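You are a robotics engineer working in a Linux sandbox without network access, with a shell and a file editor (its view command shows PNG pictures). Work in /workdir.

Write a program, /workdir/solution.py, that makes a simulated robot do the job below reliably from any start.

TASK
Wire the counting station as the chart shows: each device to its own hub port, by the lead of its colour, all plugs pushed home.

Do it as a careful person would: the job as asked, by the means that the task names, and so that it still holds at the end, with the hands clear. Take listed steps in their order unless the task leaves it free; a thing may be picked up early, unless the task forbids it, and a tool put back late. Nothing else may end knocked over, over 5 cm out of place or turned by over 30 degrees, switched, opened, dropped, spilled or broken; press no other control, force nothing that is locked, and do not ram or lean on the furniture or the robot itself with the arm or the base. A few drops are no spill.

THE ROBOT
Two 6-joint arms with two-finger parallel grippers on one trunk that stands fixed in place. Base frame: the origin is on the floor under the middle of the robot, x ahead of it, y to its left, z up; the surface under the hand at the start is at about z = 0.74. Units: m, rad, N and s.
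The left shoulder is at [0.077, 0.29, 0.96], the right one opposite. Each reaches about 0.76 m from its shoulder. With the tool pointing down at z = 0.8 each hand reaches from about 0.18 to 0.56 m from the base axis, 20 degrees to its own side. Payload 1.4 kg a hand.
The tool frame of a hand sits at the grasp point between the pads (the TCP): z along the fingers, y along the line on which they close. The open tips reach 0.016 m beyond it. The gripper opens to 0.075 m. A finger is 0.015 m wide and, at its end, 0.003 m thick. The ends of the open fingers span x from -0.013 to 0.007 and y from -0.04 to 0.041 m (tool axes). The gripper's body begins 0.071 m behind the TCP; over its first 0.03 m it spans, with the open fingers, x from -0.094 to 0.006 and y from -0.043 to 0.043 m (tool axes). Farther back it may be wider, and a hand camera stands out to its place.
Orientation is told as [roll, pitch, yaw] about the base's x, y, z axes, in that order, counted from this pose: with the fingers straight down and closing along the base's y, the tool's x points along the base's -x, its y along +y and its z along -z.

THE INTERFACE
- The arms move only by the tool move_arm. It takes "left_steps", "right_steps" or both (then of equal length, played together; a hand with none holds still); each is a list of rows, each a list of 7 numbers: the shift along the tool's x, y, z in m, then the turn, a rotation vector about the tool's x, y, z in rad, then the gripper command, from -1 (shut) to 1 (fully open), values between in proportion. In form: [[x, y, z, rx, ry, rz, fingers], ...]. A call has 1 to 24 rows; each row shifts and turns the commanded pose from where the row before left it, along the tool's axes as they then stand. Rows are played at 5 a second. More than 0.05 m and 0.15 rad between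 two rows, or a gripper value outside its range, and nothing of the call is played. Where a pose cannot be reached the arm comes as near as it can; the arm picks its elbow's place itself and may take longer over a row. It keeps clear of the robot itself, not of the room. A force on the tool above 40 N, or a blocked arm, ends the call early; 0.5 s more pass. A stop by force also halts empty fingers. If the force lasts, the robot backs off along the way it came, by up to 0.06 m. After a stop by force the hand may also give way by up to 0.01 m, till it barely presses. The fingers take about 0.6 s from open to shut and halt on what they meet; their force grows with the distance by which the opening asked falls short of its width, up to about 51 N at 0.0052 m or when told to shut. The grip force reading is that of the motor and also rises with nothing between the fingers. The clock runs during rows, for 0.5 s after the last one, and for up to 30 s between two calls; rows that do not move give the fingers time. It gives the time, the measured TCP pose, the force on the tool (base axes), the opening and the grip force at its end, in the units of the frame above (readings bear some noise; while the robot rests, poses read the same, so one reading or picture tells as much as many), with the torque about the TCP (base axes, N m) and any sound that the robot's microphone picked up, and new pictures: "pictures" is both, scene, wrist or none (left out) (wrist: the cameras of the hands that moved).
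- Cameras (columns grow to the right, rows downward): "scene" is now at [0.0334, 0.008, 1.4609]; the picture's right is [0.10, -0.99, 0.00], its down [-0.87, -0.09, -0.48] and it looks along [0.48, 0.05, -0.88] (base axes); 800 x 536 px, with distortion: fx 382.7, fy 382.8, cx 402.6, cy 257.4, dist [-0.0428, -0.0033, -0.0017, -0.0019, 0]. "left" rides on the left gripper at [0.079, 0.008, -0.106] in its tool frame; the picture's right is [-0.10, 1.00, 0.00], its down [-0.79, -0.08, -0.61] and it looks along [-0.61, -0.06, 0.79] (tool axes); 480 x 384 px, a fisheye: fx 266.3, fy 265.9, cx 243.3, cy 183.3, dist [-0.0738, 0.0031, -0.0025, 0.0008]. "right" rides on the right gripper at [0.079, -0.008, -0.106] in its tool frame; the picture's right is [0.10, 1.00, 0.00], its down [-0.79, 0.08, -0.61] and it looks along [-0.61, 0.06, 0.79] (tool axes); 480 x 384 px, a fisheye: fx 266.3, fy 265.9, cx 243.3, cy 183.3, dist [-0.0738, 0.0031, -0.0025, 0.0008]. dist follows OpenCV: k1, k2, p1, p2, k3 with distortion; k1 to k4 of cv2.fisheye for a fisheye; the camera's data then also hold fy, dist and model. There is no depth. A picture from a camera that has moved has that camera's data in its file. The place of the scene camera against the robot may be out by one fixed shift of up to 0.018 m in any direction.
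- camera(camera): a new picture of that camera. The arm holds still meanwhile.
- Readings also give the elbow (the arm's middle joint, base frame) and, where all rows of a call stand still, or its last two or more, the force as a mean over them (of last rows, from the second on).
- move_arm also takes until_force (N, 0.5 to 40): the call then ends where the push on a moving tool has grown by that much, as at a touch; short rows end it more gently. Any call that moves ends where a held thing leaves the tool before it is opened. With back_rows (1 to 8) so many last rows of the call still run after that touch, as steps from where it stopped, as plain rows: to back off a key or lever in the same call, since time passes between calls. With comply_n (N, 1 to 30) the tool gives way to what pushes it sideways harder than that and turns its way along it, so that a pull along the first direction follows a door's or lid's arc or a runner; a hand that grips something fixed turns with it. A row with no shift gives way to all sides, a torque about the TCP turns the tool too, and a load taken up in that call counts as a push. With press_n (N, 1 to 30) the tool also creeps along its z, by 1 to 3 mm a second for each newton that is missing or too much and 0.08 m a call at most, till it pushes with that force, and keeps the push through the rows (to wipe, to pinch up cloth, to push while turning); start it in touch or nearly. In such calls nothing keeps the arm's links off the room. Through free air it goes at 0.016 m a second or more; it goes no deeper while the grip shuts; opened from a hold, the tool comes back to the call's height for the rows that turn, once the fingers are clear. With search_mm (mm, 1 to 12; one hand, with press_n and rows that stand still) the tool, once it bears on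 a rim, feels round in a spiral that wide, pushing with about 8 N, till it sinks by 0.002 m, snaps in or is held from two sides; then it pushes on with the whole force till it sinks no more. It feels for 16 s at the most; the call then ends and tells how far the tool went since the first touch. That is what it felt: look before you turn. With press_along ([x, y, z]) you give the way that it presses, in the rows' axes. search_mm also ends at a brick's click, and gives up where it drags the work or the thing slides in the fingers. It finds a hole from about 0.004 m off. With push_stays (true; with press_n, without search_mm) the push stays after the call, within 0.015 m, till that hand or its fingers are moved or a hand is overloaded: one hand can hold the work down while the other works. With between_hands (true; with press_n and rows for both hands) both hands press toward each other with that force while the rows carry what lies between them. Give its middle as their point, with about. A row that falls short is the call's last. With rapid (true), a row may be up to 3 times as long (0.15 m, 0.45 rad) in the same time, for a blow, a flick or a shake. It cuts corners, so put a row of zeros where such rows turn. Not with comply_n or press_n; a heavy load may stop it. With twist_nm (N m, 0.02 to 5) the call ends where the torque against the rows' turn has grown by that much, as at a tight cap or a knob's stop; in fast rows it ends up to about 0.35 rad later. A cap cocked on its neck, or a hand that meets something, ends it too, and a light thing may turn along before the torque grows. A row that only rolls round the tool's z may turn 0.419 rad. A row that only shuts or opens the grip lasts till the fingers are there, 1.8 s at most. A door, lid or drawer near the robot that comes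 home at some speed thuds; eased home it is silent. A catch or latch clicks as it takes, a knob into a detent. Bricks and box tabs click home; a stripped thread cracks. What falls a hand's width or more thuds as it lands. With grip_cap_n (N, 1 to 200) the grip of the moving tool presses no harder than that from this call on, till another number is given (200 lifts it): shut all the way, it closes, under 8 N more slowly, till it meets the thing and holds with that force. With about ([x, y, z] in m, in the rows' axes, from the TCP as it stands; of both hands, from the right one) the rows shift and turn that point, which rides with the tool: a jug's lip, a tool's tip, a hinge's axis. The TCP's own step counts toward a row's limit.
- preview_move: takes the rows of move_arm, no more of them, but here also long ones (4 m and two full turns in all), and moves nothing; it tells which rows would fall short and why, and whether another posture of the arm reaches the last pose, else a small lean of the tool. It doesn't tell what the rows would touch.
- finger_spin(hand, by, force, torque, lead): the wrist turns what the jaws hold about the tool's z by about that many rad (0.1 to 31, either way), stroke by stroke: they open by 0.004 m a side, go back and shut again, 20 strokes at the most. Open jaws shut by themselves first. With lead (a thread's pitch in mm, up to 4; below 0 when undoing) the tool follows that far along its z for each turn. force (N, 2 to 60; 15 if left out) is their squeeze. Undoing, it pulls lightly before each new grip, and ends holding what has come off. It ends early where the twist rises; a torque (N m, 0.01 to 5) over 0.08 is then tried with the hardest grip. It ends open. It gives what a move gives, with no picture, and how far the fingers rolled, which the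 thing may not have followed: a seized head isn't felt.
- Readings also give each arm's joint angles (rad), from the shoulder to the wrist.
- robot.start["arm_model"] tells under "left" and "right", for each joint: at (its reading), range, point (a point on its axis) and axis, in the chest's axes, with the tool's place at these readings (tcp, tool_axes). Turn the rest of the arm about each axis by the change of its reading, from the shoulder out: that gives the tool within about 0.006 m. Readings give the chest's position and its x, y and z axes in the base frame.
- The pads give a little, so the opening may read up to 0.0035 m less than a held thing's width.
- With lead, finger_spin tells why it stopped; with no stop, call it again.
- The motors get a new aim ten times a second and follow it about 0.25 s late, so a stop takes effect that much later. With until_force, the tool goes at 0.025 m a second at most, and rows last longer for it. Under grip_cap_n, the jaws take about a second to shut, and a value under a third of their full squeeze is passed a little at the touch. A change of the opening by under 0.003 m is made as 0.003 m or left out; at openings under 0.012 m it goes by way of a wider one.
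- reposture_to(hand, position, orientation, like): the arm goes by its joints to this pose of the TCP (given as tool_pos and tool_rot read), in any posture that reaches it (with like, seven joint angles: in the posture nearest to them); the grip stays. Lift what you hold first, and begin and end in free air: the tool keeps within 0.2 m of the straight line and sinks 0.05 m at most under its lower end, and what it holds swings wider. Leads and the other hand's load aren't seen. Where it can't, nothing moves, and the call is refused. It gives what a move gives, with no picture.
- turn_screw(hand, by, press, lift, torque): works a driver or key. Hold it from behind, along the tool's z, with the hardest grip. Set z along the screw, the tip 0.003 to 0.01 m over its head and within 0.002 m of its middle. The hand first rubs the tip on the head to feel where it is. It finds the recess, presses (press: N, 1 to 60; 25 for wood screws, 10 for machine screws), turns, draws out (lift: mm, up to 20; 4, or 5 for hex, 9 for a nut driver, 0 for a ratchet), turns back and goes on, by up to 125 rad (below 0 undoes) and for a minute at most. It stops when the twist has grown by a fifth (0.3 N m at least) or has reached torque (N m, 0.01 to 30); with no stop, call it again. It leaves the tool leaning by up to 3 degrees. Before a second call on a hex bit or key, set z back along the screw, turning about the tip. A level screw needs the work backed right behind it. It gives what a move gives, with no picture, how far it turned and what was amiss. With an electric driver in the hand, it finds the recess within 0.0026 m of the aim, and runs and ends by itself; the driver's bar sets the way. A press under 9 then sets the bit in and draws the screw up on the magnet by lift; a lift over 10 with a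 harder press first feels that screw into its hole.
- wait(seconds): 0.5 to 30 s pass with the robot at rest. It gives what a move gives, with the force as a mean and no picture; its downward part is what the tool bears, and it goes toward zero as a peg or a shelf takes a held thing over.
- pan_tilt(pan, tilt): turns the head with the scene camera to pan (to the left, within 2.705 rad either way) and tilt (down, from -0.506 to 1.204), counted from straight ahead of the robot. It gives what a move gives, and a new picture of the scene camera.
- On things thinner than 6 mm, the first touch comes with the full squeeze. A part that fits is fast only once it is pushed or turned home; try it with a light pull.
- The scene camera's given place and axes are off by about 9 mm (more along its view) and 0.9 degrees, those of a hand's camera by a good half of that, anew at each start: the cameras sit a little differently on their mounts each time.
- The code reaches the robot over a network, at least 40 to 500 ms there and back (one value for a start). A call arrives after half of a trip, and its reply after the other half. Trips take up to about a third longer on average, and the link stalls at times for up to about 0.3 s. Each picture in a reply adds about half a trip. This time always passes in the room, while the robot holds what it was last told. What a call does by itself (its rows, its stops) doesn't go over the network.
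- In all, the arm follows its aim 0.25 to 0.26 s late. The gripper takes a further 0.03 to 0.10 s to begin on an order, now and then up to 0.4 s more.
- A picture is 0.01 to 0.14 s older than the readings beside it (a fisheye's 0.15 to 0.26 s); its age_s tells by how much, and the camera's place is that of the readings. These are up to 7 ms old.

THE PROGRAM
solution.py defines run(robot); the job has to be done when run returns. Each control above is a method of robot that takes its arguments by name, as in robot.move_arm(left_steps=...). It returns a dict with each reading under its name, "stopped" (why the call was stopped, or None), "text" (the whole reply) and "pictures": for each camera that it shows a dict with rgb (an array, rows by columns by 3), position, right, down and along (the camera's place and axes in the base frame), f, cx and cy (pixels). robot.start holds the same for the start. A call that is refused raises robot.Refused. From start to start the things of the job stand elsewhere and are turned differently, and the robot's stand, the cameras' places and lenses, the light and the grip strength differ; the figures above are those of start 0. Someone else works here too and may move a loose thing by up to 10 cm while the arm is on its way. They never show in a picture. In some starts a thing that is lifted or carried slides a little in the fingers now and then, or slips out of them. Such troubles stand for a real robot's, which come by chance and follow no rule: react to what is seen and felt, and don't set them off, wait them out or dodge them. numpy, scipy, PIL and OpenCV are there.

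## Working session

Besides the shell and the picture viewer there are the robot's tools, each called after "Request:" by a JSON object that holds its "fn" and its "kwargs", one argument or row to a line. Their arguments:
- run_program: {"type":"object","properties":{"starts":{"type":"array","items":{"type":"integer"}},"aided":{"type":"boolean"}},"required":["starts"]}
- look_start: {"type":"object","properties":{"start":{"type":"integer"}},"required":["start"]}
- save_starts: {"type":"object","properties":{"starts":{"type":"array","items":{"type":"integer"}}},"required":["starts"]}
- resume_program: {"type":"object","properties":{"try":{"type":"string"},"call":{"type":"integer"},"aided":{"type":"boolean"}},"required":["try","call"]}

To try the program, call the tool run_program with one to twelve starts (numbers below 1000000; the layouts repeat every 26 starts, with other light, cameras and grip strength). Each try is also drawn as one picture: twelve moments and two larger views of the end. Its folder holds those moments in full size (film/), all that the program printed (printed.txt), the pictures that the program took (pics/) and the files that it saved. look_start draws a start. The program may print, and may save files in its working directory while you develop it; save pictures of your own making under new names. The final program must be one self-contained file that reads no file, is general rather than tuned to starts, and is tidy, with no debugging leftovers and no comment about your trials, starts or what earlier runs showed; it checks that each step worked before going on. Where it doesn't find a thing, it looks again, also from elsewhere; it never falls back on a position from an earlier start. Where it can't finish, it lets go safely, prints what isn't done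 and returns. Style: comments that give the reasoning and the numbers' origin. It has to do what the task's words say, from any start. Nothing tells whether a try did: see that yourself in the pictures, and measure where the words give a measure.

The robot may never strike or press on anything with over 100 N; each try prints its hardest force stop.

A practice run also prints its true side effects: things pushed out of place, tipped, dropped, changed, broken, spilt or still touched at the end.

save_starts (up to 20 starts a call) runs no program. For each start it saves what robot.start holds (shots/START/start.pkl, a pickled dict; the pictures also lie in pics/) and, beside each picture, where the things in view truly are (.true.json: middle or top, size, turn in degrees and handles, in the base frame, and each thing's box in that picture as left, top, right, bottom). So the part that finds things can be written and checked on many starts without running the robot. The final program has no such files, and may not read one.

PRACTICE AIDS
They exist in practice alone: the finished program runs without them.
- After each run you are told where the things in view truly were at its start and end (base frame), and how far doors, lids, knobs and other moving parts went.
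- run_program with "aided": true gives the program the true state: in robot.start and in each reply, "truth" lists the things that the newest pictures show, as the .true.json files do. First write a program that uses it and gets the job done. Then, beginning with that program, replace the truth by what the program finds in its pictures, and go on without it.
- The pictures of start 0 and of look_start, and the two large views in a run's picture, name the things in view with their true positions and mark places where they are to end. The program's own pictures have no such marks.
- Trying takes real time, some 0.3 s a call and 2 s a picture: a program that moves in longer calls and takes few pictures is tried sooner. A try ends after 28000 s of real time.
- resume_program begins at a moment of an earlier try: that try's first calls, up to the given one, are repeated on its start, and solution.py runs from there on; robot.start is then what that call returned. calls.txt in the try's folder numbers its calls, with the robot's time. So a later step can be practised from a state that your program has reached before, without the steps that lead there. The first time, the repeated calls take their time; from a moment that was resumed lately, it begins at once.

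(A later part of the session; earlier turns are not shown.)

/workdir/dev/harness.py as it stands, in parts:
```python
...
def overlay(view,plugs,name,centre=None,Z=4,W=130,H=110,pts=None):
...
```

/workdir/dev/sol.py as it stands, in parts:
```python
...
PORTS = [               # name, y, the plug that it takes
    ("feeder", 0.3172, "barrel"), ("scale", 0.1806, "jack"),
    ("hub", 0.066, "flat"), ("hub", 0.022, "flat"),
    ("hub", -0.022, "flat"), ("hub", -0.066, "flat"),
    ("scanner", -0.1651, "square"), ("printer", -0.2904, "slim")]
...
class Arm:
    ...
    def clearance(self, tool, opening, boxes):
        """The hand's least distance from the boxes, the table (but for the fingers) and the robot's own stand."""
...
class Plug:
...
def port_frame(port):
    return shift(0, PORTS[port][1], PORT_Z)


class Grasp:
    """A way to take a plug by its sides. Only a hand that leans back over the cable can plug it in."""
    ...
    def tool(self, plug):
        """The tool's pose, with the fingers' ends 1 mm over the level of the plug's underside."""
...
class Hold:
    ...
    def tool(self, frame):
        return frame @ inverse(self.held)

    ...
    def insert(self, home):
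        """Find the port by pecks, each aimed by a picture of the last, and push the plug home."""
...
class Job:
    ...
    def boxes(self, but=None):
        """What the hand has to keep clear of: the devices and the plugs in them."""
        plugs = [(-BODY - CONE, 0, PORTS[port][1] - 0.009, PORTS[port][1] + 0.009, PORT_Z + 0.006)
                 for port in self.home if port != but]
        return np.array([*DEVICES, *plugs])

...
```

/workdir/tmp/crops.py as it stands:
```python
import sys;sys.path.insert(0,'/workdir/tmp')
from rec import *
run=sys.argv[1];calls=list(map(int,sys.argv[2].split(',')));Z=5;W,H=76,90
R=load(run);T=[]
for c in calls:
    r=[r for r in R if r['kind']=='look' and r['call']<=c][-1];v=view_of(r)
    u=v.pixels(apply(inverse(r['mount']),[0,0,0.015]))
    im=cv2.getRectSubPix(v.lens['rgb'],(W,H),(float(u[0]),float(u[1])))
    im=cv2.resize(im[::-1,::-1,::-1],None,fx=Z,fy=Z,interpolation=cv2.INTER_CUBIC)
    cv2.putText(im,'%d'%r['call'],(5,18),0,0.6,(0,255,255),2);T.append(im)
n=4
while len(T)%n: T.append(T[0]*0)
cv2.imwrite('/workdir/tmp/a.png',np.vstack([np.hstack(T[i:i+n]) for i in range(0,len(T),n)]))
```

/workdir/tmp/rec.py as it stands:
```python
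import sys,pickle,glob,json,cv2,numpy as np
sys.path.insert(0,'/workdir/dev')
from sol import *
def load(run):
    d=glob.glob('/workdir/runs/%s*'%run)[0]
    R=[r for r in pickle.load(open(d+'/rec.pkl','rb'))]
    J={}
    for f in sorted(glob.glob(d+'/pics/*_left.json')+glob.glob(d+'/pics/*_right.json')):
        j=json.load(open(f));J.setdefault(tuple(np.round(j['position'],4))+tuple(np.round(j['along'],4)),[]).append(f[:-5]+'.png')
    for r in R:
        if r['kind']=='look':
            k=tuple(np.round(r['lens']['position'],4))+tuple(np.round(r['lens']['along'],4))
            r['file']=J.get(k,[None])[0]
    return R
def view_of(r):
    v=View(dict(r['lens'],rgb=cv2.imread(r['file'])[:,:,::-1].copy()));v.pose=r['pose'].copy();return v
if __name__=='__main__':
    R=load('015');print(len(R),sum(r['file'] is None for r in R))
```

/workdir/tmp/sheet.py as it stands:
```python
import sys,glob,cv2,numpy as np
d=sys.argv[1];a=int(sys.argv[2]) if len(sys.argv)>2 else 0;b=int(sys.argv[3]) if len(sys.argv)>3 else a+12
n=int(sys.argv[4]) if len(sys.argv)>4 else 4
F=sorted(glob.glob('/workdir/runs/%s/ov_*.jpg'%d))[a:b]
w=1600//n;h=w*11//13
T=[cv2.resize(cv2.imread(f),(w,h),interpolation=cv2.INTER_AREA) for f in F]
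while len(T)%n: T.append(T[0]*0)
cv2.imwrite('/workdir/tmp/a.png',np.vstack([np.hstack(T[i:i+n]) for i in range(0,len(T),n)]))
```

View /workdir/tmp/b.png

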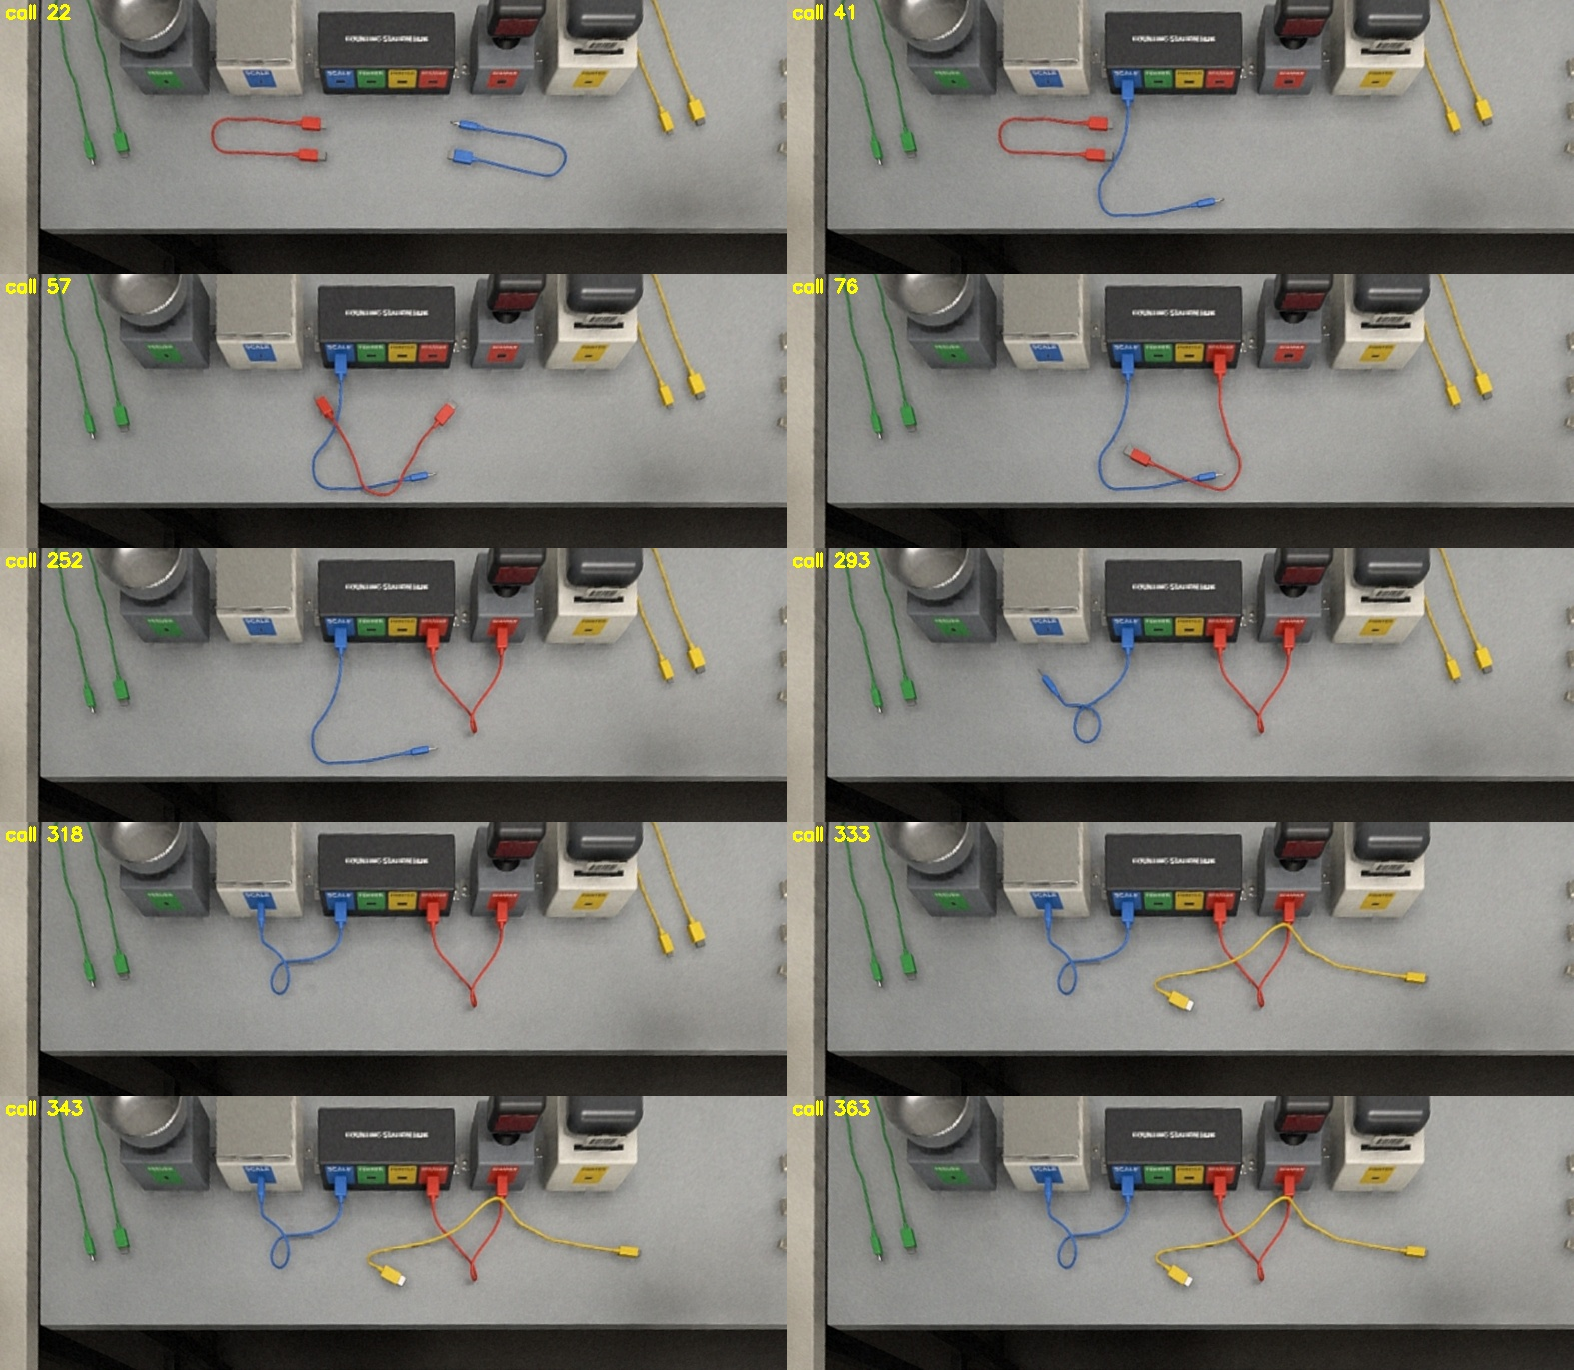

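View /workdir/tmp/a.png

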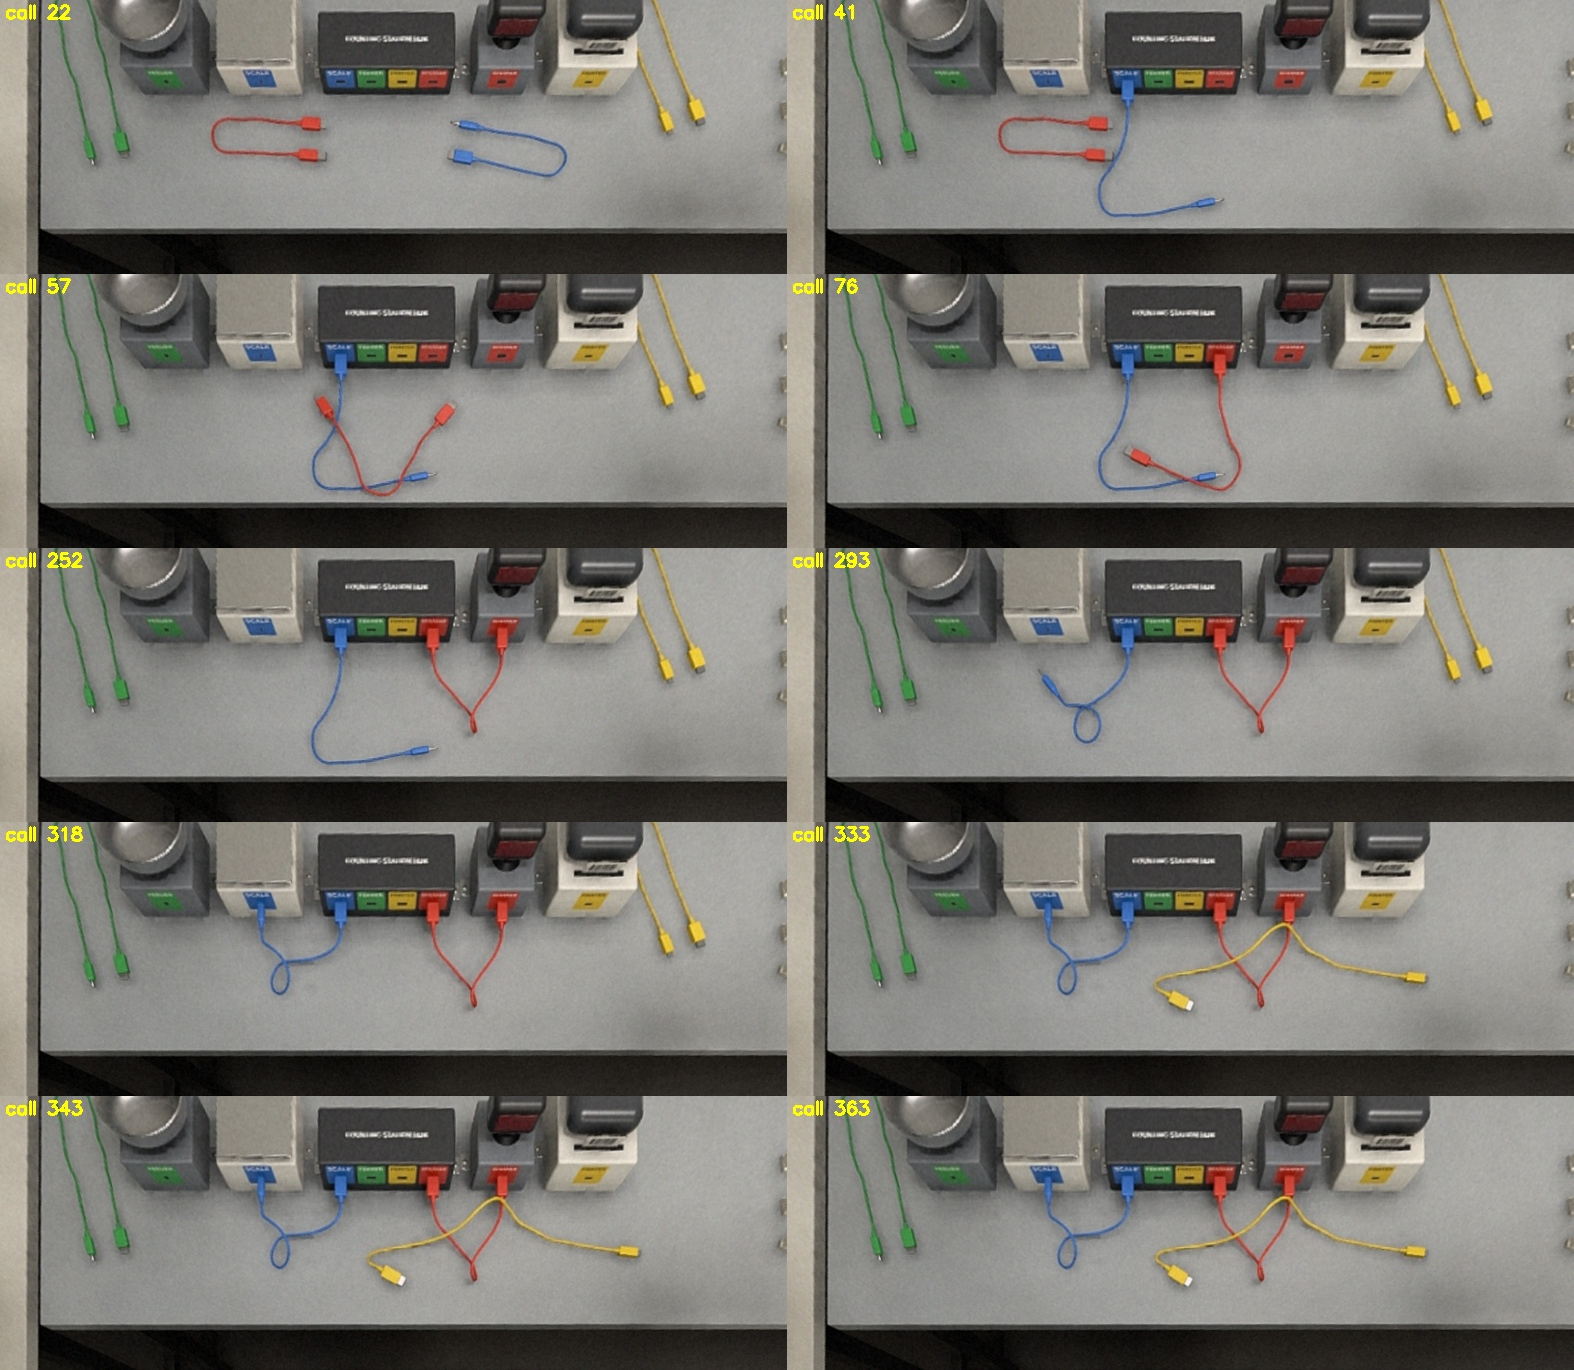

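```bash
cd /workdir; sed -i 's#runs/%s/ov#runs/%s*/ov#' tmp/sheet.py; grep -n "snap\|pop" runs/016_start3/printed.txt | cut -c1-100; cut -c1-165 runs/016_start3/printed.txt | awk '$1>=232 && $1<286' | grep -v "stopped in" ; python3 - <<'E'
import glob,cv2,numpy as np
F=sorted(glob.glob('/workdir/runs/016_start3/ov_*.jpg'))
F=[F[i] for i in (1,2,3,4,5,6,17,18,19,20,21,22,23,24,25,26)]
T=[cv2.resize(cv2.imread(f),(400,338),interpolation=cv2.INTER_AREA) for f in F]
cv2.imwrite('/workdir/tmp/a.png',np.vstack([np.hstack(T[i:i+4]) for i in range(0,len(T),4)]))
E
```

```text
12:  35    84    ! move_arm None snap []
28:  70   171    ! move_arm None snap []
42:  93   228    ! move_arm stopped in row 19 (right hand): the force on the tool passed its limit a
257: 311   818    ! move_arm stopped in row 20 (left hand): the arm was blocked; the commanded pose 
 232   579     tip square [11.   0.2  3. ] rpy [-1.5 -3.1  0.1] F [ 1.5  0.3 -3.9] marks 216
 234   582     tip square [11.   0.1  3. ] rpy [-0.7 -3.   0.2] F [ 3.2  0.6 -3.9] marks 216
 236   586     tip square [11.   0.1  3. ] rpy [ 0.2 -3.5  0.1] F [ 1.4  0.9 -0.5] marks 218
 238   590     tip square [10.7  0.1  3.1] rpy [ 0.9 -3.9  0.1] F [0.4 0.8 0.3] marks 217
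 239   594     tip square [11.   0.4  3. ] rpy [-2.1 -4.2 -0.4] F [-2.3 -0.3  4.1] marks 216
 240   597     tip square [11.   0.2  3. ] rpy [-1.6 -3.5  0.1] F [ 1.   0.9 -3.6] marks 217
 242   600     tip square [11.   0.2  3. ] rpy [-0.7 -3.   0.3] F [ 1.1  0.4 -2.5] marks 219
 244   604     tip square [11.1  0.1  3. ] rpy [ 0.5 -3.3  0.2] F [ 1.1  1.7 -1.1] marks 211
 246   608     tip square [11.   0.1  3. ] rpy [ 1.2 -3.6  0.2] F [ 1.   0.1 -2. ] marks 212
 252   617 SURVEY home [2, 5, 6]
 252   617   sees radi blue jack(-164, -49, -80) s319 f0.80 m0.89
 253   622   hover blue jack(-163, -48, -80) s0 f0.00 m0.97 tilt 0 off [ 0.4  0.8 -0.1] marks 189
 257   628   took left pitch -0.65 blue jack(-163, -48, -80) s0 f0.00 m0.91 w 8.8 held [-12.2   0.   23.8] [180.  -39.3 180. ] end in plug [-18.3   0.   -4.8]
 260   634   measured [-7.5 -0.4 29.6] [ 179.9  -55.3 -179.8] m0.87 end in plug [-18.3   0.3  -2.6]
 261   638     tip jack [-14.5  -0.5   5.3] rpy [-0.   0.3  0.2] F [-0.2  0.   1.1] marks 191
 262   642     tip jack [ 1.4 -0.8  6. ] rpy [ 0.   0.2 -0.1] F [-6.8  0.1 -1.1] marks 198
 263   647     tip jack [-0.1 -0.6 -0.8] rpy [-0.2  0.4 -0.1] F [-8.1  1.2  1.6] marks 201
 264   651     tip jack [-0.2 -0.2 -0.4] rpy [-0.2  0.4 -0.1] F [-10.7  -0.2   1.2] marks 193
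 265   656     tip jack [-0.3 -0.3 -0.2] rpy [-0.1  0.5 -0.4] F [-8.4 -0.7  1.1] marks 197
 266   660     tip jack [-0.3  0.1  1.3] rpy [-0.2  0.3 -0.3] F [-9.3 -0.1 -0.2] marks 194
 267   665     tip jack [-0.2 -0.   0.9] rpy [-0.3  0.2 -0.2] F [-9.3 -0.2  1. ] marks 200
 268   669     tip jack [-0.2  1.4 -1.4] rpy [-0.3  0.4 -0.3] F [-9.7  0.3  1.6] marks 193
 269   674     tip jack [-0.2 -0.4 -0.8] rpy [-0.3  0.1 -0.4] F [-10.2  -0.1   1.1] marks 195
 270   678     tip jack [-0.2  0.7 -0.7] rpy [-0.4  0.1 -0.4] F [-9.5  0.3  2.3] marks 194
 271   683     tip jack [-0.3  0.4 -2.7] rpy [-0.4  0.3 -0.4] F [-8.9 -0.7  1.7] marks 191
 272   688     tip jack [-0.2  0.5  0.9] rpy [-0.5  0.2 -0.5] F [-8.7 -0.4  1.5] marks 195
 273   692     tip jack [-0.4  1.2  2.8] rpy [-0.4  0.1 -0.2] F [-8.1 -0.8 -0.2] marks 200
 274   697     tip jack [-0.2  0.2 -2.6] rpy [-0.4  0.2 -0.3] F [-9.   0.   1.5] marks 185
 275   701     tip jack [-0.4 -0.5  2.1] rpy [-0.4  0.2 -0.3] F [-6.8  0.3 -0.8] marks 197
 276   706     tip jack [-0.2  0.3 -1.1] rpy [-0.4  0.1 -0.2] F [-7.   0.4  0.7] marks 194
 277   710     tip jack [-0.4 -0.9  0.7] rpy [-0.5  0.2 -0.1] F [-8.5  0.6  2.4] marks 194
 278   715     tip jack [-0.3  1.9 -0.1] rpy [-0.5 -0.1 -0.3] F [-9.3  0.8  0. ] marks 191
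 279   719     tip jack [-0.3 -0.7 -1.9] rpy [-0.4  0.1 -0.1] F [-7.  -1.2 -0.2] marks 195
 280   724     tip jack [-0.2 -0.5  3. ] rpy [-0.4 -0.  -0.4] F [-9.4 -0.8  1.3] marks 202
 281   728     tip jack [-0.1  1.   0.9] rpy [-0.4 -0.  -0.2] F [-8.5 -0.7  1.3] marks 194
 282   733     tip jack [-0.4  1.1 -0.2] rpy [-0.5  0.  -0.4] F [-8.1  0.7  1.9] marks 196
 283   737     tip jack [-0.2  1.1  0.6] rpy [-0.4  0.1 -0.2] F [-7.4  0.3  0. ] marks 187
 284   742     tip jack [-0.4  0.2  2.7] rpy [-0.5 -0.1 -0.1] F [-7.8 -0.2  2.4] marks 195
 285   747     tip jack [-0.2 -1.4  0.3] rpy [-0.4 -0.1 -0.3] F [-8.1  0.6  0.3] marks 197
```

View /workdir/tmp/a.png

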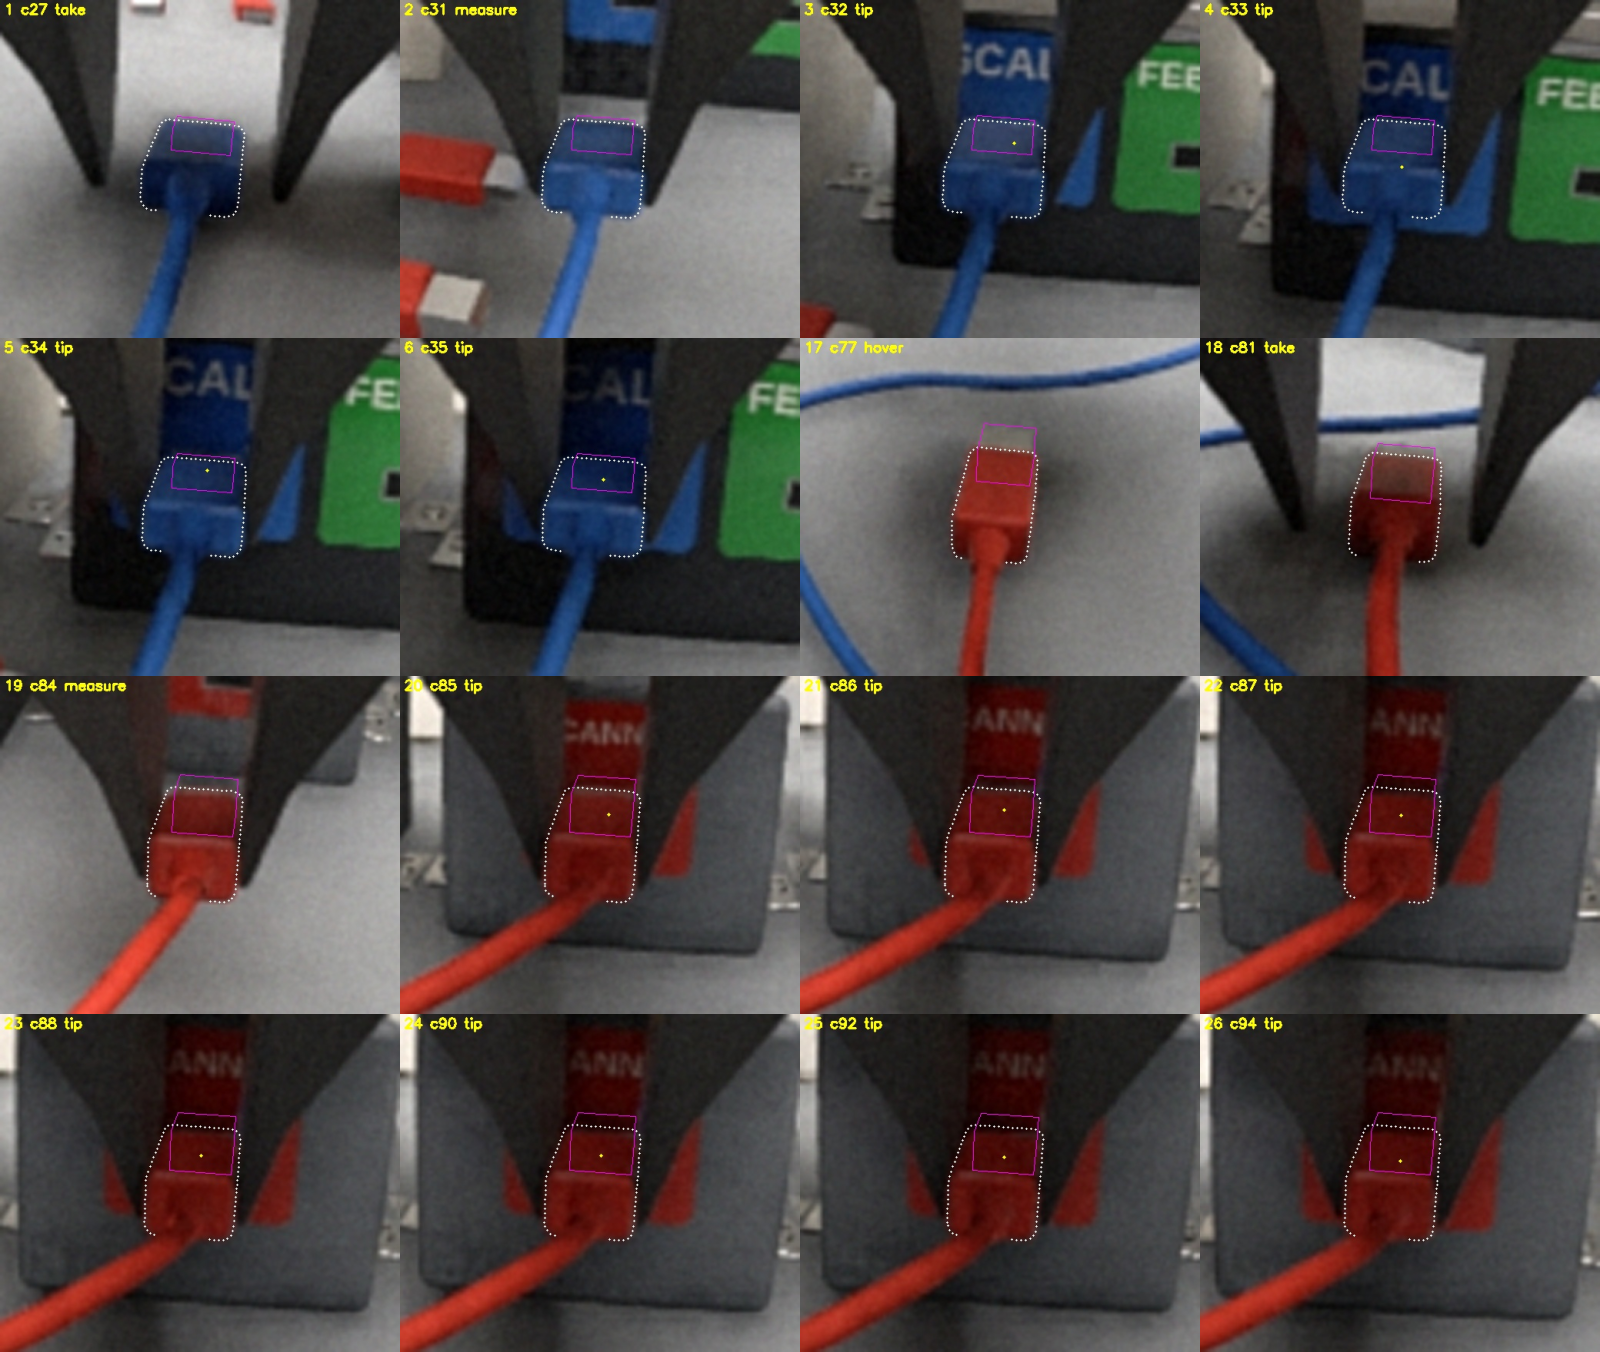

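```bash
cd /workdir; python3 tmp/crops.py 016 257,260,261,263,298,301,302,312,81,84,63,66; sed -n 42p runs/016_start3/printed.txt;  sed -n 257p runs/016_start3/printed.txt; cat > tmp/clear.py <<'E'
import sys,pickle;sys.path.insert(0,'/workdir/dev')
from sol import *
job,_=pickle.load(open('/workdir/runs/016_start3/cp_022.pkl','rb'))
for port in (0,1,2,6,7):
    arm=job.arms[PORTS[port][1]<0];p=Plug('red',PORTS[port][2],port_frame(port))
    print(PORTS[port],[(pitch,round(1000*arm.clearance(Grasp(arm,pitch).tool(p),p.across+0.013,job.boxes()),1)) for pitch in (-0.3,-0.4,-0.5,-0.6,-0.65,-0.7,-0.76,-0.85)])
E
python3 tmp/clear.py
```

```text
  93   228    ! move_arm stopped in row 19 (right hand): the force on the tool passed its limit at 44 N (the readings are from after the stop); the commanded pose is now the measured one snap []
 311   818    ! move_arm stopped in row 20 (left hand): the arm was blocked; the commanded pose is now the measured one snap []
('feeder', 0.3172, 'barrel') [(-0.3, np.float64(0.0)), (-0.4, np.float64(0.0)), (-0.5, np.float64(0.0)), (-0.6, np.float64(0.0)), (-0.65, np.float64(0.0)), (-0.7, np.float64(0.5)), (-0.76, np.float64(5.3)), (-0.85, np.float64(12.5))]
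('scale', 0.1806, 'jack') [(-0.3, np.float64(0.0)), (-0.4, np.float64(0.0)), (-0.5, np.float64(2.2)), (-0.6, np.float64(6.1)), (-0.65, np.float64(8.1)), (-0.7, np.float64(10.1)), (-0.76, np.float64(12.6)), (-0.85, np.float64(16.3))]
('hub', 0.066, 'flat') [(-0.3, np.float64(0.0)), (-0.4, np.float64(0.6)), (-0.5, np.float64(3.3)), (-0.6, np.float64(7.3)), (-0.65, np.float64(9.3)), (-0.7, np.float64(11.3)), (-0.76, np.float64(13.7)), (-0.85, np.float64(16.6))]
('scanner', -0.1651, 'square') [(-0.3, np.float64(0.0)), (-0.4, np.float64(0.0)), (-0.5, np.float64(0.0)), (-0.6, np.float64(0.7)), (-0.65, np.float64(4.9)), (-0.7, np.float64(10.2)), (-0.76, np.float64(13.3)), (-0.85, np.float64(16.6))]
('printer', -0.2904, 'slim') [(-0.3, np.float64(0.0)), (-0.4, np.float64(1.4)), (-0.5, np.float64(3.9)), (-0.6, np.float64(7.7)), (-0.65, np.float64(9.7)), (-0.7, np.float64(11.7)), (-0.76, np.float64(14.0)), (-0.85, np.float64(16.6))]
```

View /workdir/tmp/a.png

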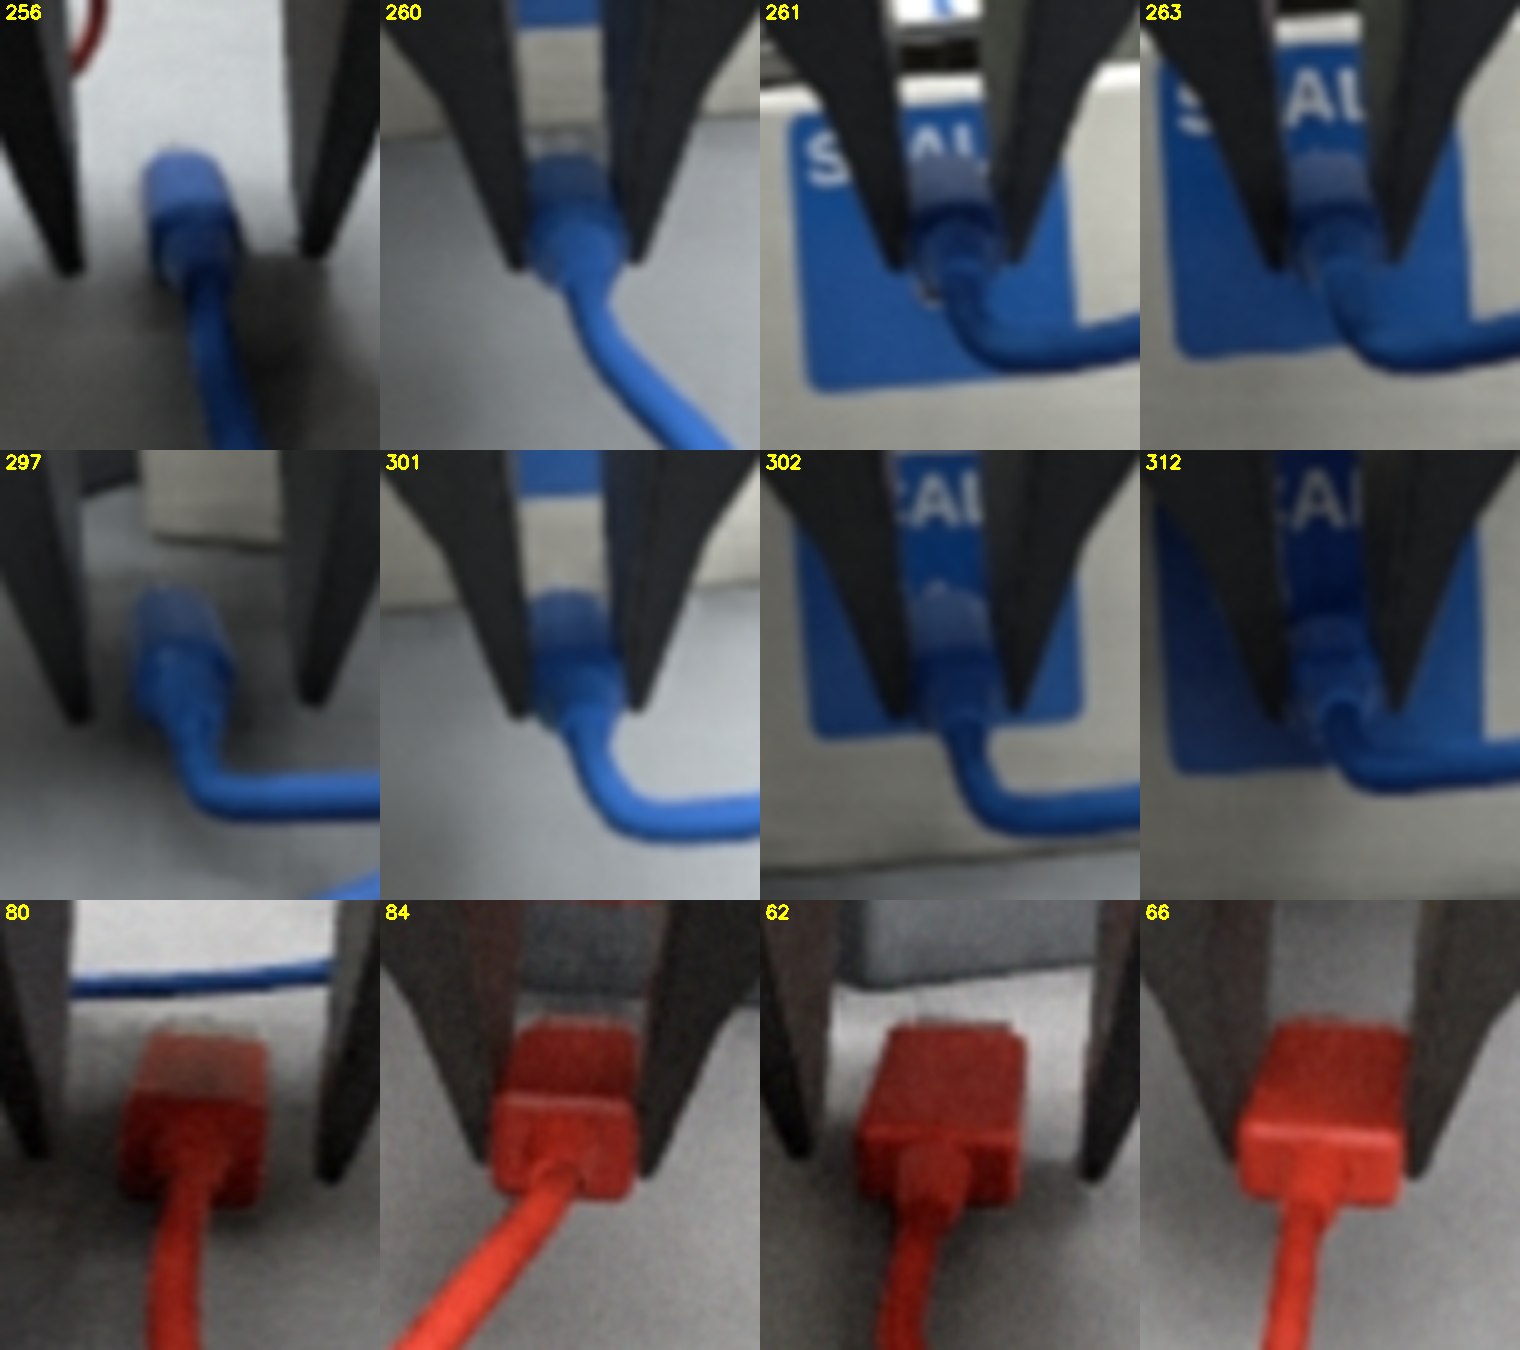

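```bash
cd /workdir; cat > tmp/seat.py <<'E'
import sys,re,os;sys.path.insert(0,'/workdir/tmp')
from rec import *
from harness import overlay,G,showp
os.chdir('/workdir/tmp');os.system('rm -f ov_*.jpg')
R=load('016');job,_=pickle.load(open('/workdir/runs/016_start3/cp_022.pkl','rb'))
for c,port in ((35,2),(70,5),(84,6),(85,6),(88,6),(94,6),(246,6),(312,1)):
    r=[r for r in R if r['call']<=c][-1];v=view_of(r);G['calls']=r['call']
    p=Plug(job.station.colours[port],PORTS[port][2],port_frame(port))
    overlay(v,[p],'seat',Z=4,W=100,H=130,pts=np.r_[job.station.rims[port][::2],[port_frame(port)[:3,3]]])
T=[cv2.imread(f) for f in sorted(glob.glob('ov_*.jpg'))]
cv2.imwrite('a.png',np.vstack([np.hstack(T[i:i+4]) for i in range(0,8,4)]))
E
python3 tmp/seat.py
```

```text
(no output)
```

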